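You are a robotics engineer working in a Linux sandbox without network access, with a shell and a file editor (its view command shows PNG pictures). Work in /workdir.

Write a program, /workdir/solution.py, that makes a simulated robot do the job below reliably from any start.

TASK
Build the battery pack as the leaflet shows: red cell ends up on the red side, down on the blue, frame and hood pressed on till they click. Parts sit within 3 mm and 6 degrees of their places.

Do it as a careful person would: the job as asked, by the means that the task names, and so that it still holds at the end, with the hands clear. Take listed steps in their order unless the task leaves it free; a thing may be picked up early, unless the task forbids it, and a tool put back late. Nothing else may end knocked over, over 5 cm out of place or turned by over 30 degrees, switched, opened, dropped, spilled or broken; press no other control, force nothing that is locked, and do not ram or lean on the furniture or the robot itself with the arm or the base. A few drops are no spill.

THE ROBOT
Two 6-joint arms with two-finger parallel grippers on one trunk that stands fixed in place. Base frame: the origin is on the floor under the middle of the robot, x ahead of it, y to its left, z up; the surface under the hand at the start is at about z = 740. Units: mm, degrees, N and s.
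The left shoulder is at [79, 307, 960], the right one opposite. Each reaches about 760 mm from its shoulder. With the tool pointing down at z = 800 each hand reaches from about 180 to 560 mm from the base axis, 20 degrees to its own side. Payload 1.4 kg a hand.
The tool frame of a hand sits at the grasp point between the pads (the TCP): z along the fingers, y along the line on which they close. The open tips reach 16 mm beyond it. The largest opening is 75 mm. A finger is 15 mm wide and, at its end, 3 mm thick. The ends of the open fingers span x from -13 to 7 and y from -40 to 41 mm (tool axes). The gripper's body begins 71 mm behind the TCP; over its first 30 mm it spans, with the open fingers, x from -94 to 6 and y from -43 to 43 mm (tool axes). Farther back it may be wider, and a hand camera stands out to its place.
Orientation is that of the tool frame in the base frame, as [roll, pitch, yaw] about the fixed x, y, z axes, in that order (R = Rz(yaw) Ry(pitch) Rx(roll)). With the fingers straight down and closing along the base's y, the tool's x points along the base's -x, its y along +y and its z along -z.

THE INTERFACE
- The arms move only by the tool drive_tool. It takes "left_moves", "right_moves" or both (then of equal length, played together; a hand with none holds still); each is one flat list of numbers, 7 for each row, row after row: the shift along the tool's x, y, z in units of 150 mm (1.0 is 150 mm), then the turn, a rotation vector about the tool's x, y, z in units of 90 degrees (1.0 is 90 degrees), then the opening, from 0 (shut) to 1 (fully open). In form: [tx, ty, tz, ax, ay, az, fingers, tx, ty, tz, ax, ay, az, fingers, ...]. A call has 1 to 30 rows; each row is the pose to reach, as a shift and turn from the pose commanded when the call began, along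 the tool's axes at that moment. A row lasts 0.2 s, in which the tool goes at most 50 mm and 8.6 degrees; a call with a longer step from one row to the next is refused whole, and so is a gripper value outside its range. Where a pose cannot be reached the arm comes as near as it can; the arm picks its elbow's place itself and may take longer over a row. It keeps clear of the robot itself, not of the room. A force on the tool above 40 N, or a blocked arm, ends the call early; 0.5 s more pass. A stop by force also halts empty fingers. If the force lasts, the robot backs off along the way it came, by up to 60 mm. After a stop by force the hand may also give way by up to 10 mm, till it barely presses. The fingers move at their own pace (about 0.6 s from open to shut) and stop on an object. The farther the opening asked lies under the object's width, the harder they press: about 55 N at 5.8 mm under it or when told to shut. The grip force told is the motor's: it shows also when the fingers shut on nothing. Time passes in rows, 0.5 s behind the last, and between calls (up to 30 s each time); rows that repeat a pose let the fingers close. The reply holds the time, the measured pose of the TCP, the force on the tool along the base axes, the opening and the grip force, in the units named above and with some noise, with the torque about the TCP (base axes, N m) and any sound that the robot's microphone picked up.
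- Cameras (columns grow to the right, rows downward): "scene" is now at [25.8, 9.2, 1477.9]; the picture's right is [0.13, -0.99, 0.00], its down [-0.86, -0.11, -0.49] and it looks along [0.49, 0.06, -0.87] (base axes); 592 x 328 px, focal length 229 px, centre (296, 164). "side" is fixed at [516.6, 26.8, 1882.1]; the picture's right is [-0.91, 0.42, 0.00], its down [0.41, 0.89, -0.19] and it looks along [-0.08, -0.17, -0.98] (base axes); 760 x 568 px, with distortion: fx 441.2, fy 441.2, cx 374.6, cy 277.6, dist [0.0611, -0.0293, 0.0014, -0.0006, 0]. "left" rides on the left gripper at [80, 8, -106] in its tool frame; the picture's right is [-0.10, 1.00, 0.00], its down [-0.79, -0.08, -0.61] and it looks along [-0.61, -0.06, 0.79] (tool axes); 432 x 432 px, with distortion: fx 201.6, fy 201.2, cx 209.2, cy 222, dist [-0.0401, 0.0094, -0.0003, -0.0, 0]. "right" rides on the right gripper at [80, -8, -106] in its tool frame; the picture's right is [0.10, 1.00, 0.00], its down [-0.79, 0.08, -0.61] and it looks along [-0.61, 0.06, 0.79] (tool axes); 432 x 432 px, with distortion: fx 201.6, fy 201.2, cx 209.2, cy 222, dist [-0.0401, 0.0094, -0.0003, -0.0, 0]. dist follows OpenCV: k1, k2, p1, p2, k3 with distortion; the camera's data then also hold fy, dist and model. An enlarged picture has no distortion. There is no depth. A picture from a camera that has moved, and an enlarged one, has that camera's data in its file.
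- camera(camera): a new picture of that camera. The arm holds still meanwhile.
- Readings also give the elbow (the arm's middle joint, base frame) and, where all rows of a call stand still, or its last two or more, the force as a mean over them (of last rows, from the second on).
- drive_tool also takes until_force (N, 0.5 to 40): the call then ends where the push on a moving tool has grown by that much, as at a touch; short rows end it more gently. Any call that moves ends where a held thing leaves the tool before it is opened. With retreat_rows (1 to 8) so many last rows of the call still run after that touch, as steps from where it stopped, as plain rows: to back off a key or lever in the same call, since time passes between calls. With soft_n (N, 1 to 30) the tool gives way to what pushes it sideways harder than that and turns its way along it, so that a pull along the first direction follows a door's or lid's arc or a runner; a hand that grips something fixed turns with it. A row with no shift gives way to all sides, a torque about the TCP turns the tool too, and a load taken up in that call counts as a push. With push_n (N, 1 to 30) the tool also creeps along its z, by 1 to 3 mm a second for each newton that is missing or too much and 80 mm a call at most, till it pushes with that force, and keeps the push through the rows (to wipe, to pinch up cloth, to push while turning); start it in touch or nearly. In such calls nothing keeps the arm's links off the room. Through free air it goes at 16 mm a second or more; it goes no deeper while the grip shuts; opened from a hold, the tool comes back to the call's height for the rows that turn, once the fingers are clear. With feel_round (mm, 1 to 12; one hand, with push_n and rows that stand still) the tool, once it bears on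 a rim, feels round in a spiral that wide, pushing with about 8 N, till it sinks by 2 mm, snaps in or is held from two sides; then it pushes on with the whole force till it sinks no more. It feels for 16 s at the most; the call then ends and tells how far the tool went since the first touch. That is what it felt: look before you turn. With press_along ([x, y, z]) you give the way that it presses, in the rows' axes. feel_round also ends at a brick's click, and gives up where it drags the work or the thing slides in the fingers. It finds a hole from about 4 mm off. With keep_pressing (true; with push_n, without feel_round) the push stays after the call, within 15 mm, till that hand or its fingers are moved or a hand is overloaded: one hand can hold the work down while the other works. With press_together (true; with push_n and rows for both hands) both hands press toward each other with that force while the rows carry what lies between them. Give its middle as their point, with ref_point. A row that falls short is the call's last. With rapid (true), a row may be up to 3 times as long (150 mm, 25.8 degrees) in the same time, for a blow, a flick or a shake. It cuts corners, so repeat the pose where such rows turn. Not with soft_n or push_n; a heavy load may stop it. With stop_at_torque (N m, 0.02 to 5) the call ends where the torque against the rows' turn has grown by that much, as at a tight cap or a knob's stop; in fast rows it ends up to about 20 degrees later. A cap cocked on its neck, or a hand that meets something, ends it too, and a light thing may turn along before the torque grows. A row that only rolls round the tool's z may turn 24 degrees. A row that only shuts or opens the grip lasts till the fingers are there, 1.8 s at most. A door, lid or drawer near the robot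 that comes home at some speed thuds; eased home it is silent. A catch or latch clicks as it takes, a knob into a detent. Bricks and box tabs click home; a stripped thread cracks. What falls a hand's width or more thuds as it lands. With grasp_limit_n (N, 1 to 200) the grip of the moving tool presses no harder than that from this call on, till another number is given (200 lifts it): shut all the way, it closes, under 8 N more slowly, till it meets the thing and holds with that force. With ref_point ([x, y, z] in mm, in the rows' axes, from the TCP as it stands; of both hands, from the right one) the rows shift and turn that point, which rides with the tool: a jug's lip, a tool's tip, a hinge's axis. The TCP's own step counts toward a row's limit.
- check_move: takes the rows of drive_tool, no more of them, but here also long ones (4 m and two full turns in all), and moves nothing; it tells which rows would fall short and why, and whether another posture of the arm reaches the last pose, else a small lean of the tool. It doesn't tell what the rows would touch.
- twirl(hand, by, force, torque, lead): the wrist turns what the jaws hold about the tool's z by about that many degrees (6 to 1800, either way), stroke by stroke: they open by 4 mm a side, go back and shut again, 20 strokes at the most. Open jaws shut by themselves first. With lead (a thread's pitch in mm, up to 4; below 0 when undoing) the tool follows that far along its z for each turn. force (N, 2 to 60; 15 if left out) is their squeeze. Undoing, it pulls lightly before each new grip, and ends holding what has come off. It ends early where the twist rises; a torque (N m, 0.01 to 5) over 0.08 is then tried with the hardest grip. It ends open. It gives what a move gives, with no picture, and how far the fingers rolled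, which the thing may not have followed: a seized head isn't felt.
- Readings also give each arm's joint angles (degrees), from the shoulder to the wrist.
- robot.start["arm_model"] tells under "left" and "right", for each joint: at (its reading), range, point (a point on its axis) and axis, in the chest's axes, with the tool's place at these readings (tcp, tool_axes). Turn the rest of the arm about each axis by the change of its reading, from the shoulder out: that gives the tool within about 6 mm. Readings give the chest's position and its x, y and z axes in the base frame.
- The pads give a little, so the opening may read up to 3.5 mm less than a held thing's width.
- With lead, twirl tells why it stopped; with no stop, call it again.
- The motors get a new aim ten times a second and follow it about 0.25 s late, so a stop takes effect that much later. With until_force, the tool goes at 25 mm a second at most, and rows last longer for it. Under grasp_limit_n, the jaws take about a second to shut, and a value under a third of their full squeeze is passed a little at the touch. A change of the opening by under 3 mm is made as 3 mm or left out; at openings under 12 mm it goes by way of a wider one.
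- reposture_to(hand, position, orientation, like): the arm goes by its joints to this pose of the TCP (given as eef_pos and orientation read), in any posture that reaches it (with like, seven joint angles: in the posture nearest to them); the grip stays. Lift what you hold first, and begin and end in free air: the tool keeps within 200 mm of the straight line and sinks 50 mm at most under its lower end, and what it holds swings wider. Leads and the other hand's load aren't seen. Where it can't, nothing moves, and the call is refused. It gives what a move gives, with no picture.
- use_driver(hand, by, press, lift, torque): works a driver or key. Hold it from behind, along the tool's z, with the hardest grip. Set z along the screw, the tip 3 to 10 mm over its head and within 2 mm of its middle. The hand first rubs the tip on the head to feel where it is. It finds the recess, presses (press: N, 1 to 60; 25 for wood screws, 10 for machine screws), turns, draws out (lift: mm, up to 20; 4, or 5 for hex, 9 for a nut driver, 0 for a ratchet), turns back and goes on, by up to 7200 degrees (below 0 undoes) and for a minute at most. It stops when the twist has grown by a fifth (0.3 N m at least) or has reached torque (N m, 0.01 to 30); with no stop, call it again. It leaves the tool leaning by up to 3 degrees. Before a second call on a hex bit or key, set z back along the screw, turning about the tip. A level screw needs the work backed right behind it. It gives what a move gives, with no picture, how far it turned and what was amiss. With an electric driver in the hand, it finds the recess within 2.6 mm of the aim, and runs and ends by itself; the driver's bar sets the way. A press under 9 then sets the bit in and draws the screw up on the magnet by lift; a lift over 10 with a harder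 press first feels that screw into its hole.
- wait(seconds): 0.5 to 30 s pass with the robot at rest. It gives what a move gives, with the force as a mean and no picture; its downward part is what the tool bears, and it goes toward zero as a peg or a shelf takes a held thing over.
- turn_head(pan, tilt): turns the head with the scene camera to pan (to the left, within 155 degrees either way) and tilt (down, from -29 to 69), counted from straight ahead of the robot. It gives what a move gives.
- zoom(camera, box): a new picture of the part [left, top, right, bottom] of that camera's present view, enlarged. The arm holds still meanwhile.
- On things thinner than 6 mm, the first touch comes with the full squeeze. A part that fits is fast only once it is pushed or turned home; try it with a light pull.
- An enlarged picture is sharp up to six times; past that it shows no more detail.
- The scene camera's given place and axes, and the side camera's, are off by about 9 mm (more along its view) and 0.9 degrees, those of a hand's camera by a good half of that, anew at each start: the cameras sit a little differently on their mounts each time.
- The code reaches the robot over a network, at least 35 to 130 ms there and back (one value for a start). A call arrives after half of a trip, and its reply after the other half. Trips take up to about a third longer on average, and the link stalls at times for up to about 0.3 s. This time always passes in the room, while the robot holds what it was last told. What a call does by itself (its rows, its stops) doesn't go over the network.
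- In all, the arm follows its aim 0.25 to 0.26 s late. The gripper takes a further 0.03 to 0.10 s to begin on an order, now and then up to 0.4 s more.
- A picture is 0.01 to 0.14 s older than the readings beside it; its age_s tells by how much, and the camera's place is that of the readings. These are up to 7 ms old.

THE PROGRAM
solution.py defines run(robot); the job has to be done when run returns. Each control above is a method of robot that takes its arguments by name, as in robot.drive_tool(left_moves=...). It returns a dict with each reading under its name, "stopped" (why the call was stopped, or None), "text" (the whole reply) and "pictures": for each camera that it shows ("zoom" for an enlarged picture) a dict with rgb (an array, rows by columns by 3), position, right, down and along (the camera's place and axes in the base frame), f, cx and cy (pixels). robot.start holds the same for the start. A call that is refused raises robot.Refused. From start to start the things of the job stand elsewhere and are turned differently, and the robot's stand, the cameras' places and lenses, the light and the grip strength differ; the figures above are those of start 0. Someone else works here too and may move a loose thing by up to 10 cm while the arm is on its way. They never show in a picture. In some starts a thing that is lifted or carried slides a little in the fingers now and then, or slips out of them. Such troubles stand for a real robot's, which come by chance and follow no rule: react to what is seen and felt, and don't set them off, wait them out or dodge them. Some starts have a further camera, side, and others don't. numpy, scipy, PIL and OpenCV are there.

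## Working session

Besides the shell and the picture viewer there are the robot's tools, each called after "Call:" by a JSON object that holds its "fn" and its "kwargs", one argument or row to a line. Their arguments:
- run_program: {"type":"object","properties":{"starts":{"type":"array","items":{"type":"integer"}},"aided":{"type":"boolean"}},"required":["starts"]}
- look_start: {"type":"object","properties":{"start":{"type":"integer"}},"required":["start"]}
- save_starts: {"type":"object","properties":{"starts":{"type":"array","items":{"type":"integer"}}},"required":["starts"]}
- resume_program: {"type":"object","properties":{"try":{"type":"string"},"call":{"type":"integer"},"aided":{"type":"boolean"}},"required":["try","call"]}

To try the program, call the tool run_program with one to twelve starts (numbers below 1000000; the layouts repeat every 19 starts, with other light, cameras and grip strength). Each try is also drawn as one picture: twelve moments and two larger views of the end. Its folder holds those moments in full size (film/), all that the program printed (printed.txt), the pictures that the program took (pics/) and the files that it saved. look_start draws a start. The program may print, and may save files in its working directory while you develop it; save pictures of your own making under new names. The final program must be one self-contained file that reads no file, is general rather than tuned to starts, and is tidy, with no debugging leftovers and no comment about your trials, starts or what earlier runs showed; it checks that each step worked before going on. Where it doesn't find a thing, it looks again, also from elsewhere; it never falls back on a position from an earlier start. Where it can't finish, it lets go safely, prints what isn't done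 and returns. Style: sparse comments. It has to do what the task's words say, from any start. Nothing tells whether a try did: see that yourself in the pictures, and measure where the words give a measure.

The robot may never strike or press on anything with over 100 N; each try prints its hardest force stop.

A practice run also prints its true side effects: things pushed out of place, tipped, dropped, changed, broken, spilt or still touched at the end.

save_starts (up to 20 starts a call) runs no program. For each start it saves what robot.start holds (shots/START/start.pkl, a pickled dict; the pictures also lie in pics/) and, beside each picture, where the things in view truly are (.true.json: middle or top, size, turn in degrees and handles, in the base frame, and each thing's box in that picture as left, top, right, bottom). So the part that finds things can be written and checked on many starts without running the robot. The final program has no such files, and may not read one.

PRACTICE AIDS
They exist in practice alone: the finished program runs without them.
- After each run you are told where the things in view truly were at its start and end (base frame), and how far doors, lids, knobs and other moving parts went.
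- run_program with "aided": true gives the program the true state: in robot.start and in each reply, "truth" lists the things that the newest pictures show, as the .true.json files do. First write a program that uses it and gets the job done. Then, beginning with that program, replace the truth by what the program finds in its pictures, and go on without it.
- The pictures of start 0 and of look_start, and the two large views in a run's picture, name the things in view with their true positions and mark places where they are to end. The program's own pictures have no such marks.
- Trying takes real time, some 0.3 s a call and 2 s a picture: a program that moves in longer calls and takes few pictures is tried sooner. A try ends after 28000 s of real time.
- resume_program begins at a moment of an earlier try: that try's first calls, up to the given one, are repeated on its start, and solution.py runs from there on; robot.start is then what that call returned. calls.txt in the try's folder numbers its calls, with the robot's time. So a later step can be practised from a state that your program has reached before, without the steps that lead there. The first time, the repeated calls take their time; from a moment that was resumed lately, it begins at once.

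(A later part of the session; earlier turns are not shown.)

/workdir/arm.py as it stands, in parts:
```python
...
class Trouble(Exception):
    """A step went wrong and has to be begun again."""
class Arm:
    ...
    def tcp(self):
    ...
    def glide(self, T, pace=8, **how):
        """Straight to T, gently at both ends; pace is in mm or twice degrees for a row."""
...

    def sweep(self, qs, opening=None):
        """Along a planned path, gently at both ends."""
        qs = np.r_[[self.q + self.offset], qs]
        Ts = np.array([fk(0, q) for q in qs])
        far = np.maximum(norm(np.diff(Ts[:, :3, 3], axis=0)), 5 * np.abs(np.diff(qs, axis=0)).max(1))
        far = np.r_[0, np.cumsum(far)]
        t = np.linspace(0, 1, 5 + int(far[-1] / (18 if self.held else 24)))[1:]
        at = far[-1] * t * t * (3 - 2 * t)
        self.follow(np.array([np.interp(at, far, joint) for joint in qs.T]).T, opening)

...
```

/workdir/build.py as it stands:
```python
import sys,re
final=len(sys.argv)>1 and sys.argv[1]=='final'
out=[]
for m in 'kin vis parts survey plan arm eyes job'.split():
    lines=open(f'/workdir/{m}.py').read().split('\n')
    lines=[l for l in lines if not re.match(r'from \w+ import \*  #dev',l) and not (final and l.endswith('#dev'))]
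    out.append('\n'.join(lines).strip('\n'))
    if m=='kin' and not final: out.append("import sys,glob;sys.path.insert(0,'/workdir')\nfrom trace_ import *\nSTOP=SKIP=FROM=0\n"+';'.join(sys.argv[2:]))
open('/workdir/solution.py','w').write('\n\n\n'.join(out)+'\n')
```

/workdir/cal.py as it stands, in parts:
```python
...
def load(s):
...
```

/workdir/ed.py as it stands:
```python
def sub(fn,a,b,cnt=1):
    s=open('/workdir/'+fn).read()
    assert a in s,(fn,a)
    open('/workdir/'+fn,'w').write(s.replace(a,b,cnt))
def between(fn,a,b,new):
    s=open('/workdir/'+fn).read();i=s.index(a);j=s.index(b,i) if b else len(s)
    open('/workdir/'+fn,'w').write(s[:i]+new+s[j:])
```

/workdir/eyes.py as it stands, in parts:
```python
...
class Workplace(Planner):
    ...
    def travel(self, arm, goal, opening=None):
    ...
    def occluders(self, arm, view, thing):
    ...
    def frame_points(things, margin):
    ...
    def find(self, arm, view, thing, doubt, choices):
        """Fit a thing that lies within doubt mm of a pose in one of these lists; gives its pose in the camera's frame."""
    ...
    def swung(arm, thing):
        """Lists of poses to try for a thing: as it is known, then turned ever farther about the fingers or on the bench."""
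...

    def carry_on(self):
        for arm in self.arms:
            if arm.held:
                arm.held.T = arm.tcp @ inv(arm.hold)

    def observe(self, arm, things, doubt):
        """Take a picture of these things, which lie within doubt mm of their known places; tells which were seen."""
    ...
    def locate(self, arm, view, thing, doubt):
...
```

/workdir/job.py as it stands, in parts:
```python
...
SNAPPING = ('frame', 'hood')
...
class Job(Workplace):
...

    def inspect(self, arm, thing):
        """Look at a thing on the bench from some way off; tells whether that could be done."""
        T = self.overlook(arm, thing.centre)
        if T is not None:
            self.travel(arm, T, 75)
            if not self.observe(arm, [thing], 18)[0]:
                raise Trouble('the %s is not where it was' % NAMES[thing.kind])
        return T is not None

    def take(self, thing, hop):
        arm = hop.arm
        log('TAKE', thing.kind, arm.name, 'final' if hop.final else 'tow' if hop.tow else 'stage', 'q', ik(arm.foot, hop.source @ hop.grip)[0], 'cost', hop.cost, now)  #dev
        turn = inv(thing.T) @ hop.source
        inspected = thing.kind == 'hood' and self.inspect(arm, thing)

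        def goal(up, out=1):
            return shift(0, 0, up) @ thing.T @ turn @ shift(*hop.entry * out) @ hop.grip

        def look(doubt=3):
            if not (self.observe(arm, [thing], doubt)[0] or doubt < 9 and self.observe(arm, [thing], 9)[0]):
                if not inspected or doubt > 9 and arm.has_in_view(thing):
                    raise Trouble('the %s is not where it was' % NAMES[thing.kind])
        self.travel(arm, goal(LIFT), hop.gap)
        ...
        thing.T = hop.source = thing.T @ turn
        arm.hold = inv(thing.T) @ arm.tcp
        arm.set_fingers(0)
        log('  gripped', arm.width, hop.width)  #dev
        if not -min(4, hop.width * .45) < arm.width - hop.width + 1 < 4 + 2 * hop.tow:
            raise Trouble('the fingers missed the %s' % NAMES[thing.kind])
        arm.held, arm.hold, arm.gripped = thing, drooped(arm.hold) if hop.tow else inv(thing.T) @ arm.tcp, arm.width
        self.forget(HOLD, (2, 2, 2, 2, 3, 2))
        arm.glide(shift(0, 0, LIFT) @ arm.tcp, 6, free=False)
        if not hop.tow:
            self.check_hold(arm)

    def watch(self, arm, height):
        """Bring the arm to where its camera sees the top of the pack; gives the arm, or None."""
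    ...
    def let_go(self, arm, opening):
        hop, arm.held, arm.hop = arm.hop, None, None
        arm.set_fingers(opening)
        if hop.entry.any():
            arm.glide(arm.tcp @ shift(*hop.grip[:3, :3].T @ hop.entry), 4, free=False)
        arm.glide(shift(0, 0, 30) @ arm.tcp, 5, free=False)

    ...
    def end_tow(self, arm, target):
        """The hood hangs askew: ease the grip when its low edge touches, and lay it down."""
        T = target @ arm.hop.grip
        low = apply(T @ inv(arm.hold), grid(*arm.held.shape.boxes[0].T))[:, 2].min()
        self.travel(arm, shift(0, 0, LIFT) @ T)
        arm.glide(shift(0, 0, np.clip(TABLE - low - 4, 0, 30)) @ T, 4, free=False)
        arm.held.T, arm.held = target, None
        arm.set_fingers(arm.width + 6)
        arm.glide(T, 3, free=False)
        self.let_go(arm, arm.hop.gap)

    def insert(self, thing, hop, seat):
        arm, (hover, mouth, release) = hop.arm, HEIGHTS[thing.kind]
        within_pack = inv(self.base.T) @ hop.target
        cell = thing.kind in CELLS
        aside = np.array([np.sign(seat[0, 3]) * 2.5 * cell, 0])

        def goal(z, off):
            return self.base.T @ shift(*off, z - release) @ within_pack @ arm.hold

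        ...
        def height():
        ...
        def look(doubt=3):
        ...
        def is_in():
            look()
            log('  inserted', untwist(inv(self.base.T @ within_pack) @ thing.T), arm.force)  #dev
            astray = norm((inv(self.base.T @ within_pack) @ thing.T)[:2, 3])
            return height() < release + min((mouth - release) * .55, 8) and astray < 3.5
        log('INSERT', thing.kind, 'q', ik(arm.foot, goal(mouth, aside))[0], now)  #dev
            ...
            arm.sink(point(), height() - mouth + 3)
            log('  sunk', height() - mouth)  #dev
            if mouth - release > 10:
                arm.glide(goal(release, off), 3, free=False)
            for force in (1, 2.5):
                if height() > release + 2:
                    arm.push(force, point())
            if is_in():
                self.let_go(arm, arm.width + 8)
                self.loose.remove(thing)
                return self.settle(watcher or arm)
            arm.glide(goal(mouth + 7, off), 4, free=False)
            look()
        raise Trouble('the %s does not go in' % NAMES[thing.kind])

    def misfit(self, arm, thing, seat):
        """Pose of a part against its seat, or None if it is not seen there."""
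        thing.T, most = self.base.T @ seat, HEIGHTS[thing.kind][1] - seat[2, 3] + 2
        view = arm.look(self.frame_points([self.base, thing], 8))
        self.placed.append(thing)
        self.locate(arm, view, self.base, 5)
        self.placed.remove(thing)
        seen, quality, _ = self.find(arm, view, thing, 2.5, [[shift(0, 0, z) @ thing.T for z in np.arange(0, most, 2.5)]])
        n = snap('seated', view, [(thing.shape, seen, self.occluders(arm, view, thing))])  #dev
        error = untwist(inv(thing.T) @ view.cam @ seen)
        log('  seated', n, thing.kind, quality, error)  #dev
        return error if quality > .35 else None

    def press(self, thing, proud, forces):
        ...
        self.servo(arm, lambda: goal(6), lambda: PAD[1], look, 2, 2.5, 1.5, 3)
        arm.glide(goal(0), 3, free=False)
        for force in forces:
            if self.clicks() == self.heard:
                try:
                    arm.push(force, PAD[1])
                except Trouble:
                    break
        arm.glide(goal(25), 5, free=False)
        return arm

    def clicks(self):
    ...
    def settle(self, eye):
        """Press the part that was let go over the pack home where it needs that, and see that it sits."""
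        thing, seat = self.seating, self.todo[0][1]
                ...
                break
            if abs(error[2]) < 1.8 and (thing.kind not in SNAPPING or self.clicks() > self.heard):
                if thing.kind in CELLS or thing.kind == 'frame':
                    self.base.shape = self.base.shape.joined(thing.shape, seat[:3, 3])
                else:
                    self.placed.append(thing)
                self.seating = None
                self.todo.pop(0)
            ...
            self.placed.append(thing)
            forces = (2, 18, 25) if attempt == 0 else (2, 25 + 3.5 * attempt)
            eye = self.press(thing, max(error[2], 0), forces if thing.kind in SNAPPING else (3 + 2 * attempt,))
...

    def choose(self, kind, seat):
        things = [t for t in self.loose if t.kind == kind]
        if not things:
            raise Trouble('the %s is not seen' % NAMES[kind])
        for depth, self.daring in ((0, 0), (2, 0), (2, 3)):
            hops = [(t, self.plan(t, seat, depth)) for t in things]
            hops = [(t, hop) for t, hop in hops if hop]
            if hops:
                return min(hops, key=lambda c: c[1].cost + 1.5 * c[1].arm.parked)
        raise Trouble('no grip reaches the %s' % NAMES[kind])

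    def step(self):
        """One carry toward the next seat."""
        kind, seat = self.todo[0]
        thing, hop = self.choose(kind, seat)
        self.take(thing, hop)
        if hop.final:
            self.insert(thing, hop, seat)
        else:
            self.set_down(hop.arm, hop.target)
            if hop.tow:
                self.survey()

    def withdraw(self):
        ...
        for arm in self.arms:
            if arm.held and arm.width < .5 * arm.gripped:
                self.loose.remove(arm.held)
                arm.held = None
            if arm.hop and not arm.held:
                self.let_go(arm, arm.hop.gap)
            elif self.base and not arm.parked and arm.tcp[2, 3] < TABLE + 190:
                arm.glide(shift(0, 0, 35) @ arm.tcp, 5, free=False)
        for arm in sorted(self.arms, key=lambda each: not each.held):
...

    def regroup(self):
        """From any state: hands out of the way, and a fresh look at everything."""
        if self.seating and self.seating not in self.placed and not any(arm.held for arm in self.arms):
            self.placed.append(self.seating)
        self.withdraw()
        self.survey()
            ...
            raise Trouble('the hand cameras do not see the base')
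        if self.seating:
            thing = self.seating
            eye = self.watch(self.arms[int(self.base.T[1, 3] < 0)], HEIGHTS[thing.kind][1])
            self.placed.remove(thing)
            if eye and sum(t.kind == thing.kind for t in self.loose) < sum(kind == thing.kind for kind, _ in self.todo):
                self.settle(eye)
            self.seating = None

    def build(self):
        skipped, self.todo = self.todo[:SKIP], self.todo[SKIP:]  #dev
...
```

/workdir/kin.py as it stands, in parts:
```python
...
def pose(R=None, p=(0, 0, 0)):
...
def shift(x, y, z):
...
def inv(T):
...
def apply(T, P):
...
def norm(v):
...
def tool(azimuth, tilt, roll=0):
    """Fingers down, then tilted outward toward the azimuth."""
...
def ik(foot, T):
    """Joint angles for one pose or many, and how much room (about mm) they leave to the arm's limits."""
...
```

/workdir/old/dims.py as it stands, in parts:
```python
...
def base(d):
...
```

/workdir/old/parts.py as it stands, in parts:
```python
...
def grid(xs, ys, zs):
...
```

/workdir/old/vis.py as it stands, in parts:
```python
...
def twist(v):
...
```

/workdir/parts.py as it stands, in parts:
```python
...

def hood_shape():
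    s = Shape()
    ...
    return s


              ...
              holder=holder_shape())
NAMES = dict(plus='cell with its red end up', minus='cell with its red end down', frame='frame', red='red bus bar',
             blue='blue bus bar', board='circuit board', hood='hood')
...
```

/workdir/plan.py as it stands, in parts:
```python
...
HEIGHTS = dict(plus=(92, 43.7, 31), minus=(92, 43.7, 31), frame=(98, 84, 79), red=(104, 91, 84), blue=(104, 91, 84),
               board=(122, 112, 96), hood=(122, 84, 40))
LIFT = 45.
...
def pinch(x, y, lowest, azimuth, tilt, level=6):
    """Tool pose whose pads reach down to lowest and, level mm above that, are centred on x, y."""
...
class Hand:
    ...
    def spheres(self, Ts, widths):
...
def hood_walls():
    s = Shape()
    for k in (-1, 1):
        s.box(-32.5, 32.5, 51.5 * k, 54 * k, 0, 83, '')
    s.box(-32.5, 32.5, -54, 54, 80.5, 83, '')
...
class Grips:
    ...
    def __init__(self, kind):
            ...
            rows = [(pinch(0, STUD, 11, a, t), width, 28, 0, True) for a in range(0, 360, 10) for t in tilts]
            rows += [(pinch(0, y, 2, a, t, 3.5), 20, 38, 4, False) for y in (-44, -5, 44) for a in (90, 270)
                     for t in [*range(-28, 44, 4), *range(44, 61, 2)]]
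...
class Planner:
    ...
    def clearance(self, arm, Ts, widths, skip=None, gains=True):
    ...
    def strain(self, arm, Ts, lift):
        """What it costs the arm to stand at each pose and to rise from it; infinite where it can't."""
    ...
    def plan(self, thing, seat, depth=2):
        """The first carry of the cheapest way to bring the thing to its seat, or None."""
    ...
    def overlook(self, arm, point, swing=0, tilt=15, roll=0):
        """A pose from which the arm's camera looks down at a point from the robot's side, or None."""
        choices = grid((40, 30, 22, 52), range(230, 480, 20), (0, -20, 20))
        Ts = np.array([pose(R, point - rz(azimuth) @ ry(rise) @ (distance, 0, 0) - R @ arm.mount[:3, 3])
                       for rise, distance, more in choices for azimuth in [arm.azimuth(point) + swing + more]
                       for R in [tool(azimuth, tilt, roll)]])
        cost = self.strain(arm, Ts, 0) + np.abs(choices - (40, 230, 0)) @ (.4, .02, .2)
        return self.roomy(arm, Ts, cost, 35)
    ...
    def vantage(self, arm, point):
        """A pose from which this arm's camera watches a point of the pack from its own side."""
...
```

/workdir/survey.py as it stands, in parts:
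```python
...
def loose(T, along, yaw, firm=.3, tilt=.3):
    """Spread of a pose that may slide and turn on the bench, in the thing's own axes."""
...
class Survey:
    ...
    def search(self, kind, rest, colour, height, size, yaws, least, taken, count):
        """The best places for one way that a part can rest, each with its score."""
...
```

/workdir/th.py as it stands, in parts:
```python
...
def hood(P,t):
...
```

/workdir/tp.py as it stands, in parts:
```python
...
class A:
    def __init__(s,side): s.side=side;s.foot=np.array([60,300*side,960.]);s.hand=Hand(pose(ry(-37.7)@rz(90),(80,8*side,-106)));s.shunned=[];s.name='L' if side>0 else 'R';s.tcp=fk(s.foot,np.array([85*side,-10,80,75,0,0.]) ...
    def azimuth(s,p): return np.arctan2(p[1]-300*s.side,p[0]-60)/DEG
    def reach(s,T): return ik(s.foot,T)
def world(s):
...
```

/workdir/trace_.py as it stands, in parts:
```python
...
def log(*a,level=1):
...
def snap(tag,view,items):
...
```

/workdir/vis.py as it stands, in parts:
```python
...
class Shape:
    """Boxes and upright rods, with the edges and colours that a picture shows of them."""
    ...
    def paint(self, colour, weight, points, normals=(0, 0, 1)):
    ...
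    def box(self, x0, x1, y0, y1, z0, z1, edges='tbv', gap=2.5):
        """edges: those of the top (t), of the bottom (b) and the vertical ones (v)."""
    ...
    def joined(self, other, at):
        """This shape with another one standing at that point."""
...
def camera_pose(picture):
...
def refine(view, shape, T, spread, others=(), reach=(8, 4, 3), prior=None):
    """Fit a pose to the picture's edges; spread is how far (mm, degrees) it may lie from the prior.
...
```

View /tmp/m.png

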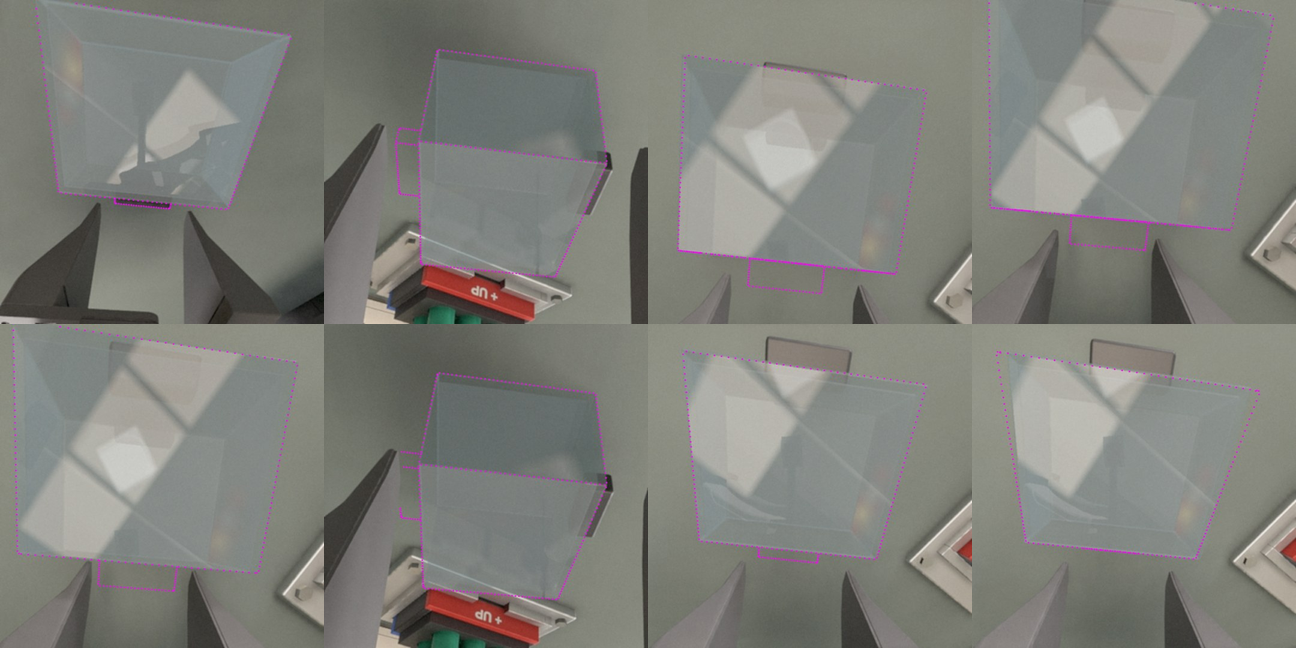

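```bash
cd /workdir && grep "survey" runs/031_start49/log.txt | cut -c1-250 | tail -4; grep -A1 "see.* r base" runs/031_start49/log.txt | grep offset | tail -2 | cut -c1-200;  V="offset\|LAG\|  mv " ./lg 031_start49 "TAKE blue" | tail -n +18 | grep -v "see" | head -60
```

```text
survey [('holder', [483, 189], 0), ('board', [495, -60], 0), ('red', [786, -214], 0), ('hood', [508, -415], 89)]
survey [('holder', [483, 189], 0), ('board', [495, -60], 0), ('red', [786, -214], 0), ('hood', [508, -415], 89)]
survey [('holder', [483, 189], 0), ('board', [495, -60], 0), ('red', [786, -214], 0), ('hood', [508, -415], 89)]
survey [('holder', [483, 189], 0), ('board', [495, -60], 0), ('red', [786, -214], 0), ('hood', [508, -415], 89)]
      offset [  0.16   0.68  -0.12  -6.35   0.37   0.13 -25.8   -4.9    5.85] at [632.52 -91.87 740.13] left [-0.09 -0.05  0.05  0.1   0.03 -0.09]
      offset [  0.14   0.68  -0.06  -6.32   0.39   0.09 -25.77  -4.91   5.75] at [632.52 -91.87 740.13] left [ 0.08  0.06 -0.09  0.03  0.08 -0.06]
 servo [0.37 0.78 0.57] 0.43
 servo [1.26 0.15 0.66] 0.45
 gripped 7.50 9
INSERT blue q [18.99 53.85 68.81 5.8 7.84 5.78] [578.7]
 servo [0.73 0.5 -0. ] 0.18
 servo [0.34 0.23 -0. ] 0.34
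 sunk -0.24
 push 1 moved [1.07 -0.66 -0.32] clicks 1
 push 2.50 moved [0.62 -0.21 -1.17] clicks 1
 inserted [-0.38 -0.28 5.44 0.25 0.22 0.03] [-0.6 -1.4 -0.6]
 servo [0.71 -0.6 0. ] 0.20
 servo [0.46 -0.12 1. ] 0.17
 sunk -0.46
 push 1 moved [-0.07 0.68 -0.99] clicks 1
 push 2.50 moved [0.56 0.78 -1.05] clicks 1
 inserted [-0.94 -0.22 4.76 0.2 0.36 0.35] [-0.6 -0.4 -0.3]
 servo [-0.59 -0.86 -2.76] 0.39
 servo [0.8 -0.13 0. ] 0.36
 servo [-0.29 -0.02 0.23] 0.34
 sunk -1.22
 push 1 moved [-0.01 -0.21 -0.57] clicks 1
 push 2.50 moved [-0.06 -0.6 -0.25] clicks 1
 inserted [-0.95 -0.21 5.33 -0.39 -0.01 0.24] [-0.3 -0.1 1.2]
 servo [-1.51 1.05 -1.05] 0.39
 servo [-0.91 0.59 -0.69] 0.10
 servo [-0.91 0.48 -0.71] 0.11
 servo [0.54 -1.04 0. ] 0.69
 servo [0.27 -0.59 -0.19] 0.23
 sunk -1.10
 push 1 moved [0.38 0.03 -0.51] clicks 1
 push 2.50 moved [0.96 -1.39 -0.68] clicks 1
 inserted [-1.12 -0.46 5.04 -0.1 -0.37 0.06] [-1.3 -0.4 0.3]
 servo [1.22 1.19 2.89] 0.65
 servo [-0.92 -1.53 0. ] 0.22
 servo [-0.39 -0.49 0.08] 0.17
 sunk -0.68
 push 1 moved [0.11 -0.81 -0.77] clicks 1
 push 2.50 moved [-0.21 -2.35 -5.13] clicks 1
 inserted [-0.52 0.38 0.73 0.17 -0.44 0.34] [1.5 0.7 -1.2]
 seated 220 blue 0.75 [0.71 0.34 0.35 -0.04 0.38 -0.41]
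TROUBLE no grip reaches the red bus bar [677.5]
survey [('holder', [483, 189], 0), ('board', [495, -60], 0), ('red', [786, -214], 0), ('hood', [508, -415], 89)]
TROUBLE no grip reaches the red bus bar [691.4]
survey [('holder', [483, 189], 0), ('board', [495, -60], 0), ('red', [786, -214], 0), ('hood', [508, -415], 89)]
TROUBLE no grip reaches the red bus bar [691.4]
survey [('holder', [483, 189], 0), ('board', [495, -60], 0), ('red', [786, -214], 0), ('hood', [508, -415], 89)]
TROUBLE no grip reaches the red bus bar [691.4]
survey [('holder', [483, 189], 0), ('board', [495, -60], 0), ('red', [786, -214], 0), ('hood', [508, -415], 89)]
TROUBLE no grip reaches the red bus bar [691.4]
survey [('holder', [483, 189], 0), ('board', [495, -60], 0), ('red', [786, -214], 0), ('hood', [508, -415], 89)]
TROUBLE no grip reaches the red bus bar [691.4]
survey [('holder', [483, 189], 0), ('board', [495, -60], 0), ('red', [786, -214], 0), ('hood', [508, -415], 89)]
TROUBLE no grip reaches the red bus bar [691.4]
survey [('holder', [483, 189], 0), ('board', [495, -60], 0), ('red', [786, -214], 0), ('hood', [508, -415], 89)]
TROUBLE no grip reaches the red bus bar [691.4]
survey [('holder', [483, 189], 0), ('board', [495, -60], 0), ('red', [786, -214], 0), ('hood', [508, -415], 89)]
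TROUBLE no grip reaches the red bus bar [691.4]
survey [('holder', [483, 189], 0), ('board', [495, -60], 0), ('red', [786, -214], 0), ('hood', [508, -415], 89)]
TROUBLE no grip reaches the red bus bar [691.4]
survey [('holder', [483, 189], 0), ('board', [495, -60], 0), ('red', [786, -214], 0), ('hood', [508, -415], 89)]
```

```bash
cd /workdir && V="offset\|LAG\|  mv " ./lg 031_start35 "TAKE red" | head -70
```

```text
TAKE red right final q [-11.94 53.03 85.87 55.37 50.58 108.3 ] cost 11.93 [574.8]
 see 177 r red q 0.76 moved [1.45 2.45 -1.1 0.7 -0.88 1.68]
 see 178 r red q 0.78 moved [0.12 0.41 -0.26 0.47 -0.4 -0.06]
 servo [-1.71 -1.04 0.08] 0.67
 see 179 r red q 0.78 moved [-0.03 -0.53 -0.07 0.37 -0.47 0.03]
 servo [0.33 0.09 -0.69] 0.99
 see 180 r red q 0.73 moved [0.26 0.78 -0.06 0.22 -0.03 -0.04]
 servo [-2.21 0.22 -0.45] 0.97
 see 181 r red q 0.73 moved [0.19 -0.34 0.3 0.31 -0.58 -0.06]
 servo [2.57 -0.41 1.53] 0.50
 see 182 r red q 0.74 moved [-0.07 -0.49 -0.13 0.08 0.14 0.24]
 servo [-0.73 0.46 -0.25] 0.49
 gripped 10.50 12
 see 183 r red q 0.73 moved [-0.5 0.62 0.2 0.36 -0.47 0.41]
INSERT red q [19.43 63.42 44.03 49.07 -47.12 -59.95] [602.1]
 see 184 r base q 0.70 moved [2.51 5.98 3.43 0.69 -0.92 0.16]
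 see 185 r red q 0.67 moved [0.11 0.99 0.06 0.61 -0.86 -0.2 ]
 see 186 r base q 0.72 moved [0.06 -0.32 0.25 -0.06 -0.1 -0.18]
 see 187 r red q 0.68 moved [0.61 -0.18 0.94 1.13 -0.86 -0.5 ]
 servo [-0.51 1.36 0.29] 0.83
 see 188 r base q 0.71 moved [0.28 -0.16 0.22 -0.01 -0.11 -0.08]
 see 189 r red q 0.65 moved [-0.24 -0.32 -0.48 -0.71 0.23 0.25]
 servo [0.39 -0.4 2.7 ] 0.52
 see 190 r base q 0.71 moved [0.55 -0.1 0.12 -0.01 -0.13 -0.15]
 see 191 r red q 0.68 moved [0.57 -0.03 0.83 1.04 -0.98 -0.64]
 servo [-1.08 -0.72 -0.2 ] 1.06
 see 192 r base q 0.71 moved [-0.11 -0.17 0.69 0.03 0. -0.11]
 see 193 r red q 0.64 moved [1.56 -0.55 1.14 1.02 -0.46 -1.93]
 SLIP 32.68
 servo [-1.39 0.75 -0.01] 3.84
 see 194 r base q 0.70 moved [-0.52 0.17 -0.84 0.12 0.06 -0.01]
 see 195 r red q 0.65 moved [-1.85 -0.13 -1.32 -1.89 1.98 2.02]
 SLIP 35.55
 servo [-0.06 0.45 0.19] 3.49
 see 196 r base q 0.72 moved [1.18 -2.14 0.64 -0.07 -0.11 -0.24]
 see 197 r red q 0.66 moved [0.53 0.26 0.92 1.3 -0.85 -0.46]
 servo [-0.03 -0.57 3.34] 0.91
 see 198 r base q 0.70 moved [-0.52 0.16 -0.47 0.03 0.02 0.06]
 see 199 r red q 0.60 moved [1.57 0.03 1.56 1.64 -1.06 -2.01]
 SLIP 38.94
 servo [-1.64 0.38 0.83] 3.74
 see 200 r base q 0.69 moved [-0.68 2.12 0.88 0.18 -0.13 0.21]
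 see 201 r red q 0.55 moved [1.23 -0.89 1.32 0.92 1.29 -1.43]
 servo [-2.6 0.67 -0.21] 2.14
 sunk 0.05
 push 1 moved [0.37 -0.53 -0.34] clicks 1
 push 2.50 moved [0.22 0.22 0.18] clicks 1
 see 202 r base q 0.72 moved [0.38 -0.54 -0.61 -0.06 -0.07 -0.03]
 see 203 r red q 0.56 moved [0.98 -0.06 0.96 0.14 -0.79 -1.2 ]
 inserted [4.78 0.05 8.29 1.02 1.7 -1.23] [1.1 -0.2 1.5]
 see 204 r base q 0.71 moved [-0.48 0.6 -0.21 0. -0.11 -0.01]
 see 205 r red q 0.58 moved [1.09 -2.54 0.54 -0.28 -1.03 -0.09]
 see 206 r base q 0.71 moved [-0.65 -0.32 -0.4 -0.13 -0. 0.05]
 see 207 r red q 0.57 moved [-0.21 -1.99 -0.48 -0.74 -3.07 0.9 ]
 servo [-3.9 1.58 -0.03] 1.06
 see 208 r base q 0.73 moved [-0.1 0.13 -0.42 0.01 -0.07 0.16]
 see 209 r red q 0.54 moved [0.63 1.4 -0.14 1.12 -1.72 -1.31]
 servo [-3.64 1. 0.15] 1.75
 see 210 r base q 0.73 moved [0.21 0.09 0.06 0.03 -0.15 0.01]
 see 211 r red q 0.72 moved [-1.38 0.49 -3.22 -3.15 -0.76 1.58]
 SLIP 92.77
 servo [-2.88 0.66 2.3 ] 3.42
 see 212 r base q 0.72 moved [1.32 -1.34 1.49 0.25 -0.09 -0.22]
 see 213 r red q 0.64 moved [0.97 0.21 0.95 1.61 -2.27 -0.73]
 servo [-3.12 -0.02 1.62] 1.76
 see 214 r base q 0.69 moved [-0.88 0.25 -0.97 0.01 0.1 -0.02]
 see 215 r red q 0.63 moved [0.3 0.21 0.54 0.87 -0.95 -0.22]
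 servo [-2.78 -0.09 0.16] 1.54
 see 216 r base q 0.70 moved [0.86 -0.98 0.03 0.09 -0.11 -0.08]
 see 217 r red q 0.66 moved [0.99 -2.55 1.12 0.22 -1.42 0.02]
```

```bash
cd /workdir && cat > t11.py <<'E'
from tp import *
import pickle
P=world(11)
t=[t for t in P.loose if t.kind=='red'][0];P.loose=[x for x in P.loose if x.kind in('red','board','hood')];P.walls=P.walls[1:];t.rough=None
a=P.arms[1];a.foot=np.array([34.2,-304.9,965.8]);t.T=shift(2.5,-1.9,0)@t.T
for y in (-44,-47):
  for low in (2,1):
    for tilt in (50,54,56,58,60):
        T=t.T@pinch(0,y,low,90,tilt,3.5);Ps=a.hand.spheres(T[None],np.array([38.]))[0]
        print(y,low,tilt,'room %.1f'%ik(a.foot,T)[1],'cam z %.1f'%(Ps[:9,2]-a.hand.radii[:9]-740).min(),'clear %.1f'%P.clearance(a,T[None],np.array([38.]),t)[0])
E
python3 t11.py; grep mount runs/031_start*/log.txt runs/027_start*/log.txt | cut -c1-110
```

```text
-44 2 50 room -10.9 cam z 12.0 clear 12.0
-44 2 54 room 1.5 cam z 1.7 clear 1.7
-44 2 56 room 7.3 cam z -3.8 clear -3.8
-44 2 58 room 12.6 cam z -9.4 clear -9.4
-44 2 60 room 17.6 cam z -15.0 clear -15.0
-44 1 50 room -10.9 cam z 11.0 clear 11.0
-44 1 54 room 1.5 cam z 0.7 clear 0.7
-44 1 56 room 7.2 cam z -4.8 clear -4.8
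-44 1 58 room 12.5 cam z -10.4 clear -10.4
-44 1 60 room 17.5 cam z -16.0 clear -16.0
-47 2 50 room -7.9 cam z 12.0 clear 12.0
-47 2 54 room 4.5 cam z 1.7 clear 1.7
-47 2 56 room 10.2 cam z -3.8 clear -3.8
-47 2 58 room 15.6 cam z -9.4 clear -9.4
-47 2 60 room 20.6 cam z -15.0 clear -15.0
-47 1 50 room -8.0 cam z 11.0 clear 11.0
-47 1 54 room 4.4 cam z 0.7 clear 0.7
-47 1 56 room 10.2 cam z -4.8 clear -4.8
-47 1 58 room 15.5 cam z -10.4 clear -10.4
-47 1 60 room 20.5 cam z -16.0 clear -16.0
runs/031_start33/log.txt:mount left [-6.8   5.6   0.79 -0.13 -0.1  -0.13] 0.77
runs/031_start33/log.txt:mount right [-1.59 -3.35 -0.51  0.46 -0.48  0.22] 0.78
runs/031_start34/log.txt:mount left [ 8.5   1.89 -2.72 -0.37  0.24 -0.1 ] 0.80
runs/031_start34/log.txt:mount right [ 8.1   2.86 -5.2  -0.2   0.35 -0.36] 0.74
runs/031_start35/log.txt:mount left [ 4.28  0.02 -5.4  -0.1  -0.34 -0.29] 0.76
runs/031_start35/log.txt:mount right [-3.76 -1.41  4.2  -0.06  0.14  0.2 ] 0.71
runs/031_start36/log.txt:mount left [-1.24 -6.47 10.76 -0.15 -0.56 -0.24] 0.75
runs/031_start36/log.txt:mount right [ 10.9    4.31 -10.77  -0.2    0.04  -0.13] 0.67
runs/031_start37/log.txt:mount left [-4.71 -1.73  5.82 -0.07 -0.59  0.32] 0.78
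runs/031_start37/log.txt:mount right [-5.97 -0.02  3.56  0.42 -0.31  0.05] 0.72
runs/031_start39/log.txt:mount left [-2.54 -1.54  0.22 -0.1   0.41 -0.23] 0.74
runs/031_start39/log.txt:mount right [ 2.71  0.81 -0.37 -0.03 -0.07  0.22] 0.64
runs/031_start44/log.txt:mount left [  8.77  -1.76 -10.97   0.4   -0.61  -0.14] 0.73
runs/031_start44/log.txt:mount right [ 4.26 -2.52  2.41  0.36 -0.07 -0.25] 0.74
runs/031_start49/log.txt:mount left [ 2.46 -2.78 -1.71  0.59 -0.39  0.05] 0.75
runs/031_start49/log.txt:mount right [ 0.32  0.44  2.46  0.27 -0.17  0.24] 0.74
runs/027_start10/log.txt:mount left [ 3.34 -2.62  8.52  0.36 -0.18  0.04] 0.76
runs/027_start10/log.txt:mount right [  9.16   3.24 -16.19   0.26  -0.09  -0.04] 0.74
runs/027_start11/log.txt:mount left [-1.69 -2.1   3.74 -0.07  0.04 -0.07] 0.76
runs/027_start11/log.txt:mount right [-0.95 -3.99 -3.04 -0.36 -0.31  0.13] 0.71
runs/027_start14/log.txt:mount left [-1.95 -3.82  3.58 -0.08 -0.27 -0.44] 0.71
runs/027_start14/log.txt:mount right [ 4.93 -7.16 -5.36  0.48  0.21 -0.08] 0.71
runs/027_start4/log.txt:mount left [-1.7  -2.15 13.84 -0.25  0.4  -0.4 ] 0.75
runs/027_start4/log.txt:mount right [-1.14  3.57  3.59  0.52  0.2  -0.2 ] 0.73
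runs/027_start6/log.txt:mount left [ 0.81  2.22 -5.98 -0.03 -0.19 -0.16] 0.74
runs/027_start6/log.txt:mount right [ 5.85  4.07 -9.78 -0.02 -0.42  0.18] 0.72
runs/027_start9/log.txt:mount left [ 0.15 -5.5   2.01  0.19 -0.41 -0.12] 0.68
runs/027_start9/log.txt:mount right [ 3.4   5.58 -3.65 -0.11 -0.19 -0.12] 0.67
```

```bash
cd /workdir && python3 - <<'E'
from vis import *
import pickle,re
np.set_printoptions(precision=1,suppress=True)
for s in (4,6,9,10,11,14):
    st=pickle.load(open(f'shots/{s}/start.pkl','rb'))
    L=[l for l in open(f'runs/027_start{s}/log.txt') if l.startswith('mount')]
    for n,l in zip(('left','right'),L):
        T=pose(Rotation.from_euler('xyz',st[n+'_orientation'],degrees=True).as_matrix(),st[n+'_eef_pos'])
        M=inv(T)@camera_pose(st['pictures'][n]);d=np.array(re.search(r'\[(.*)\]',l).group(1).split(),float)
        print(s,n,M[:3,3],M[:3,2].round(2).tolist(),(inv(twist(d))@M)[:3,3])
E
```

```text
4 left [  79.4    8.4 -105.4] [-0.61, -0.06, 0.79] [  81.8   11.6 -118.6]
4 right [  78.9   -7.7 -105.8] [-0.61, 0.06, 0.79] [  80.4  -11.9 -109. ]
6 left [  79.     7.2 -105.9] [-0.61, -0.06, 0.79] [  77.9    5.2 -100.1]
6 right [  79.7   -8.4 -105.9] [-0.61, 0.06, 0.79] [ 73.1 -12.7 -96.6]
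9 left [  79.9    8.1 -105.8] [-0.61, -0.06, 0.79] [  78.9   13.4 -108.5]
9 right [  79.2   -7.5 -105.9] [-0.61, 0.06, 0.79] [  75.5  -12.7 -102.5]
10 left [  80.3    7.4 -104.9] [-0.61, -0.06, 0.79] [  76.6    9.2 -113.7]
10 right [  79.7   -7.8 -106. ] [-0.61, 0.06, 0.79] [ 70.4 -11.4 -89.9]
11 left [  79.     8.4 -105.9] [-0.61, -0.06, 0.79] [  80.7   10.7 -109.6]
11 right [  79.4   -7.9 -105.7] [-0.61, 0.06, 0.79] [  79.8   -3.5 -103.1]
14 left [  79.9    7.  -105.5] [-0.61, -0.06, 0.79] [  81.3   11.6 -109.5]
14 right [  80.1   -7.6 -106. ] [-0.61, 0.06, 0.79] [  75.5   -1.2 -100.4]
```

```bash
cd /workdir && for f in $(grep -l "left the tool" runs/*/log.txt); do echo "== $f"; grep -v "offset\|LAG\|  mv " $f | grep -B4 -A2 "left the tool" | cut -c1-200 | sed 's/  */ /g'; done | head -90
```

```text
== runs/022_start1/log.txt
 servo [0.87 0.58 1.54] 1.26
 gripped 19.60 21
 see 14 l minus q 0.79 moved [-2.06 -0.18 0.22 0.17 -0.32 0. ]
INSERT minus q [-29.09 54.47 61.96 20.66 2.38 1.88] [96.2]
 TEXT 98.90 stopped in row 11 (left hand): the held thing left the tool; the commanded pose is now the measured one
TROUBLE the left arm was stopped: stopped in row 11 (left hand): the held thing left the tool; the commanded pose is now the measured one [98.9]
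survey [('blue', [636, -399], 0), ('board', [577, -269], 0), ('red', [474, -96], 0), ('holder', [412, 294], 0), ('frame', [266, -160], 0), ('minus', [390, 285], 0), ('plus', [480, 83], 0), ('plus', [6
TAKE minus left final q [ 10.55 11.28 145.61 -20.59 7.47 7.47] cost 3.91 [111.4]
--
 gripped 19.60 21
 see 18 l minus q 0.80 moved [-0.92 0.36 0.27 -0.42 -0.5 0. ]
INSERT minus q [-29.32 53.35 64.4 18.13 1.47 1.93] [135.8]
 TEXT 139.30 heard: thud
 TEXT 139.30 stopped in row 14 (left hand): the held thing left the tool; the commanded pose is now the measured one
TROUBLE the left arm was stopped: stopped in row 14 (left hand): the held thing left the tool; the commanded pose is now the measured one [139.3]
survey [('holder', [412, 295], 0), ('red', [474, -96], 0), ('blue', [637, -400], 0), ('board', [577, -270], 0), ('frame', [266, -160], 0), ('plus', [480, 83], 0), ('plus', [636, 176], 0), ('minus', [3
TAKE minus left final q [ -3.15 4.82 153.84 -22.82 -2.03 -2.42] cost 4.19 [151.7]
== runs/025_start7/log.txt
 servo [-1.68 -0.95 0.26] 0.30
 see 34 l minus q 0.82 moved [ 0.37 -0.2 0.36 -0.05 -0.41 -0. ]
 servo [-0.61 -0.07 1.36] 0.57
 gripped 19.80 21
 TEXT 148.30 stopped in row 10 (left hand): the held thing left the tool; the commanded pose is now the measured one
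TROUBLE the left arm was stopped: stopped in row 10 (left hand): the held thing left the tool; the commanded pose is now the measured one [148.3]
survey [('board', [475, -97], 0), ('red', [524, -330], 0), ('holder', [580, 203], 0), ('blue', [437, -456], 0), ('frame', [578, -200], 0), ('hood', [786, -325], 90), ('plus', [435, 28], 0), ('plus', [
TAKE minus left final q [-15.95 45.99 101.17 -26.29 -13.73 -8.2 ] cost 5.58 [162.2]
== runs/031_start37/log.txt
 see 147 l blue q 0.77 moved [0.16 0.12 0.09 0.42 0.11 0.05]
 servo [-0.25 1.22 0.35] 0.32
 gripped 7.50 9
 see 148 l blue q 0.78 moved [ 0.83 -0.61 0.12 0.14 -0.32 0.12]
 TEXT 450.50 stopped in row 8 (left hand): the held thing left the tool; the commanded pose is now the measured one
TROUBLE the left arm was stopped [450.5]
survey [('board', [377, 53], 0), ('blue', [448, 152], 0), ('red', [561, -198], 0), ('holder', [448, 346], 0), ('hood', [667, -362], 90)]
--
INSERT hood q [-31.13 41.37 98.45 -36.74 -31.03 -6.24] [1494.9]
 see 312 l hood q 0.69 moved [-0.79 0.37 -0.27 0.25 0.61 -0.14]
 see 313 l hood q 0.67 moved [-0.09 0. -0.08 -0. 0.12 -0.07]
TROUBLE the base is not seen [1504.7]
 TEXT 1512.70 stopped in row 5 (left hand): the held thing left the tool; the commanded pose is now the measured one
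TROUBLE the left arm was stopped [1512.7]
survey [('holder', [446, 346], 0), ('hood', [503, 86], 90)]
== runs/031_start44/log.txt
 gripped 19.60 21
 see 122 l minus q 0.77 moved [ 0.27 -0.39 0.21 0.29 -0.85 -0. ]
INSERT minus q [-33.99 65.09 52.73 13.52 -45.99 -32.03] [757.4]
 TEXT 762.80 heard: thud
 TEXT 762.80 stopped in row 24 (left hand): the held thing left the tool; the commanded pose is now the measured one
TROUBLE the left arm was stopped [762.8]
survey [('red', [466, 37], 0), ('blue', [342, -390], 0), ('board', [623, -278], 0), ('plus', [443, 169], 0), ('frame', [504, -226], 0), ('minus', [458, 102], 0), ('plus', [575, 174], 0), ('hood', [750
```

```bash
cd /workdir && cat > e2.py <<'E'
from ed import *
sub('arm.py','''    def sweep(self, qs''','''    def rise(self, up):
        """Straight up or, at full stretch, up and toward the shoulder."""
        inward = (self.foot - self.tcp[:3, 3]) * (1, 1, 0)
        for back in (0, .3, .6, 1.2):
            T = shift(*(inward * back / norm(inward) + (0, 0, 1)) * up) @ self.tcp
            if self.reach(T)[1] > min(self.reach(self.tcp)[1] - .5, 2):
                return self.glide(T, 5.5, free=False)

    def sweep(self, qs''')
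sub('job.py',"arm.glide(shift(0, 0, 30) @ arm.tcp, 5, free=False)","arm.rise(30)")
sub('job.py',"arm.glide(shift(0, 0, LIFT) @ arm.tcp, 6, free=False)","arm.rise(LIFT)")
sub('job.py',"arm.glide(shift(0, 0, 35) @ arm.tcp, 5, free=False)","arm.rise(35)")
sub('job.py',"        arm.glide(goal(25), 5, free=False)\n        return arm","        arm.rise(27)\n        return arm")
sub('plan.py',"rows += [(pinch(0, y, 2, a, t, 3.5), 20, 38, 4, False) for y in (-44, -5, 44) for a in (90, 270)",
"rows += [(pinch(0, y, 2, a, t, 3.5), 20, 38, 4 + 8 * (abs(y) > 45), False) for y in (-47, -43, -5, 43, 47) for a in (90, 270)")
between('job.py','    def inspect(','    def take(','''    def inspect(self, arm, thing):
        """Look at a thing on the bench from some way off; tells whether that could be done."""
        T = self.overlook(arm, thing.centre)
        if T is not None:
            self.travel(arm, T, 75)
            if thing.kind == 'hood':
                self.find_handle(arm, thing)
            if not self.observe(arm, [thing], 18)[0]:
                raise Trouble('the %s is not where it was' % NAMES[thing.kind])
        return T is not None

''')
sub('eyes.py','''    def carry_on(self):''','''    def find_handle(self, arm, hood):
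        """From afar the hood's two ends look alike: turn it about if the handle shows at the other one."""
        view = arm.look(self.frame_points([hood], 25))
        seen = self.find(arm, view, hood, 18, self.swung(arm, hood))[0]
        turn = shift(0, 0, 41.5) @ twist(np.r_[0, 0, 0, 180 * hood.T[2, :3]]) @ shift(0, 0, -41.5)
        others = self.occluders(arm, view, hood)
        shown = [refine(view, HANDLE, T, (2, 2, 2, .3, .3, .3), others + [(hood.shape, T)], (5, 3))[1] or .4 for T in (seen, seen @ turn)]
        log('  handle', snap('handle', view, [(hood.shape, seen)]), shown)  #dev
        if shown[1] > shown[0] + .05:
            hood.T = hood.T @ turn
            hood.rough = None if hood.rough is None else hood.rough @ turn

    def carry_on(self):''')
between('parts.py','def hood_shape():','    for k in (-1, 1):\n        s.paint(\'clear\'','''def handle_shape():
    s = Shape()
    s.box(-5.3, 5.3, -21.8, 21.8, 83, 99, gap=2)
    return s


def hood_shape():
    s = handle_shape()
    s.box(-32.5, 32.5, -54, 54, 0, 83, gap=3)
''')
sub('parts.py',"NAMES = dict(","HANDLE = handle_shape()\nNAMES = dict(")
sub('job.py',"grid(*arm.held.shape.boxes[0].T)","grid(*arm.held.shape.boxes[-1].T)")
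sub('job.py',"        inspected = thing.kind == 'hood' and self.inspect(arm, thing)\n","        inspected = thing.kind == 'hood' and thing.rough is None\n")
between('job.py','    def choose(','    def step(','''    def choose(self, kind, seat):
        """The part to fetch next and its first carry."""
        things = [t for t in self.loose if t.kind == kind]
        if not things:
            raise Trouble('the %s is not seen' % NAMES[kind])
        for depth, self.daring in ((0, 0), (2, 0), (2, 3.5)):
            hops = [(t, self.plan(t, seat, depth)) for t in things]
            hops = [(t, hop) for t, hop in hops if hop]
            if hops:
                return min(hops, key=lambda c: c[1].cost + 1.5 * c[1].arm.parked)
        return things[0], None

''')
sub('job.py','''        thing, hop = self.choose(kind, seat)
        self.take(thing, hop)
''','''        thing, hop = self.choose(kind, seat)
        if thing.rough is not None and (kind == 'hood' or not hop):
            self.inspect(hop.arm if hop else self.arms[int(thing.T[1, 3] < 0)], thing)
            thing, hop = self.choose(kind, seat)
        if not hop:
            raise Trouble('no grip reaches the %s' % NAMES[kind])
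        self.take(thing, hop)
''')
# engaged parts are let go
sub('job.py',"return height() < release + min((mouth - release) * .55, 8) and astray < 3.5","return self.engaged(arm)")
sub('job.py',"            astray = norm((inv(self.base.T @ within_pack) @ thing.T)[:2, 3])\n","")
sub('job.py','''                self.let_go(arm, arm.width + 8)
                self.loose.remove(thing)
''','''                self.release(arm)
''')
sub('job.py','''    def insert(self''','''    def engaged(self, arm):
        """Whether the held part has entered the pack's guides. Drawn out again, it might lift the base with it."""
        (_, mouth, release), seat = HEIGHTS[arm.held.kind], self.todo[0][1]
        place = (inv(self.base.T) @ arm.tcp @ inv(arm.hold))[:3, 3]
        return place[2] < release + min((mouth - release) * .55, 8) and norm(place[:2] - seat[:2, 3]) < 8

    def release(self, arm):
        self.loose.remove(arm.held)
        self.placed.append(arm.held)
        self.let_go(arm, arm.width + 8)

    def insert(self''')
sub('job.py','''        self.placed.append(thing)
        self.locate(arm, view, self.base, 5)
        self.placed.remove(thing)
''','''        self.locate(arm, view, self.base, 5)
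''')
sub('job.py','''                    self.base.shape = self.base.shape.joined(thing.shape, seat[:3, 3])
                else:
                    self.placed.append(thing)
''','''                    self.base.shape = self.base.shape.joined(thing.shape, seat[:3, 3])
                    self.placed.remove(thing)
''')
sub('job.py','''            self.placed.append(thing)
            forces =''','''            forces =''')
sub('job.py',''' or eye
            self.placed.remove(thing)
''',''' or eye
''')
sub('job.py',"if abs(error[2]) < 1.8 and (thing.kind not in SNAPPING or self.clicks() > self.heard):","if abs(error[2]) < 1.8 and (thing.kind not in SNAPPING or self.clicks() > self.heard or attempt > 2 and error[2] < .8):")
between('job.py','            if arm.held and arm.width < .5','            if arm.hop and not arm.held','''            if arm.held and arm.width < .5 * arm.gripped:
                self.loose.remove(arm.held)
                self.placed += [arm.held] if self.seating else []
                arm.held = None
            if arm.held and self.seating and self.engaged(arm):
                self.release(arm)
''')
sub('job.py',"            if arm.hop and not arm.held:","            elif arm.hop and not arm.held:")
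sub('job.py','''        if self.seating and self.seating not in self.placed and not any(arm.held for arm in self.arms):
            self.placed.append(self.seating)
''','')
between('job.py','        if self.seating:\n            thing = self.seating','    def build(','''        if self.seating:
            kind, eye = self.seating.kind, self.arms[int(self.base.T[1, 3] < 0)]
            if sum(t.kind == kind for t in self.loose) < sum(wanted == kind for wanted, _ in self.todo):
                return self.settle(self.watch(eye, HEIGHTS[kind][1]) or eye)
            self.placed.remove(self.seating)
            self.seating = None

''')
E
python3 e2.py && sed -n '/def withdraw/,/def build/p' job.py && python3 t11.py | head -0; cat > t12.py <<'E'
from tp import *
for s in (0,5,8,14):
    P=world(s)
    for a in P.arms: print(s,a.name,[P.vantage(a,apply(P.base.T,(0,0,h))) is not None for h in (43,84,112)],[P.overlook(a,P.base.centre,*h) is not None for h in ((0, 15, 0), (-25, 30, 25), (25, 30, -25), (0, 35, 0), (10, 5, 0))],[P.overlook(a,t.centre) is not None for t in P.loose if t.kind=='hood'])
P=world(2);print([P.overlook(a,t.centre) is not None for t in P.loose if t.kind=='hood' for a in P.arms])
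E
python3 t12.py
```

```text
    def withdraw(self):
        """Lift the hands clear, put down what they hold, and park them."""
        for arm in self.arms:
            if arm.held and arm.width < .5 * arm.gripped:
                self.loose.remove(arm.held)
                self.placed += [arm.held] if self.seating else []
                arm.held = None
            if arm.held and self.seating and self.engaged(arm):
                self.release(arm)
            elif arm.hop and not arm.held:
                self.let_go(arm, arm.hop.gap)
            elif self.base and not arm.parked and arm.tcp[2, 3] < TABLE + 190:
                arm.rise(35)
        for arm in sorted(self.arms, key=lambda each: not each.held):
            if arm.held:
                self.seating = None
                self.set_down(arm, self.way_down(arm))
            self.park(arm)

    def regroup(self):
        """From any state: hands out of the way, and a fresh look at everything."""
        self.withdraw()
        self.survey()
        if not self.base:
            raise Trouble('the base is not seen')
        for arm in self.arms:
            if not (arm.calibrated and self.sighted):
                self.calibrate(arm)
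        if not self.sighted:
            raise Trouble('the hand cameras do not see the base')
        if self.seating:
            kind, eye = self.seating.kind, self.arms[int(self.base.T[1, 3] < 0)]
            if sum(t.kind == kind for t in self.loose) < sum(wanted == kind for wanted, _ in self.todo):
                return self.settle(self.watch(eye, HEIGHTS[kind][1]) or eye)
            self.placed.remove(self.seating)
            self.seating = None

    def build(self):Exception ignored on flushing sys.stdout:
BrokenPipeError: [Errno 32] Broken pipe
Traceback (most recent call last):
  File "/workdir/t12.py", line 4, in <module>
    for a in P.arms: print(s,a.name,[P.vantage(a,apply(P.base.T,(0,0,h))) is not None for h in (43,84,112)],[P.overlook(a,P.base.centre,*h) is not None for h in ((0, 15, 0), (-25, 30, 25), (25, 30, -25), (0, 35, 0), (10, 5, 0))],[P.overlook(a,t.centre) is not None for t in P.loose if t.kind=='hood'])
                                     ~~~~~~~~~^^^^^^^^^^^^^^^^^^^^^^^^^^^
  File "/workdir/plan.py", line 343, in vantage
    Ts = np.array([pose(R, point - rz(-arm.side * azimuth) @ ry(62 - tilt * .7) @ (distance, 0, 0) - R @ arm.mount[:3, 3])
                                                                                                         ^^^^^^^^^
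AttributeError: 'A' object has no attribute 'mount'
```

```bash
cd /workdir && sed -i 's/s.hand=Hand(pose(ry(-37.7)@rz(90),(80,8\*side,-106)))/s.mount=pose(ry(-37.7)@rz(90),(80,8*side,-106));s.hand=Hand(s.mount)/' tp.py && python3 t12.py && python3 build.py dev && python3 -m pyflakes solution.py 2>/dev/null | grep -v "may be undefined" | head
```

```text
0 L [True, True, True] [True, True, True, True, True] [False]
0 R [True, True, True] [True, True, True, True, True] [True]
5 L [True, True, True] [True, True, True, True, True] [True]
5 R [True, True, True] [True, True, True, True, True] [True]
8 L [True, True, True] [True, True, True, True, True] [False]
8 R [True, True, True] [True, True, True, True, True] [True]
14 L [True, True, True] [True, True, True, True, True] [True]
14 R [True, True, True] [True, True, True, True, True] [True]
[False, False]
```

```bash
cd /workdir && python3 - <<'E'
from ed import *
sub('plan.py',"choices = grid((40, 30, 22, 52), range(230, 480, 20), (0, -20, 20))","choices = grid((40, 30, 22, 52, 70, 90, 110), range(230, 480, 20), (0, -20, 20))")
sub('plan.py',"for R in [tool(azimuth, tilt, roll)]])\n        cost = self.strain(arm, Ts, 0) + np.abs(choices - (40","for R in [tool(azimuth, tilt - max(rise - 45, 0), roll)]])\n        cost = self.strain(arm, Ts, 0) + np.abs(choices - (40")
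E
python3 t12.py | tail -3 && python3 build.py dev
```

```text
14 L [True, True, True] [True, True, True, True, True] [True]
14 R [True, True, True] [True, True, True, True, True] [True]
[False, True]
```

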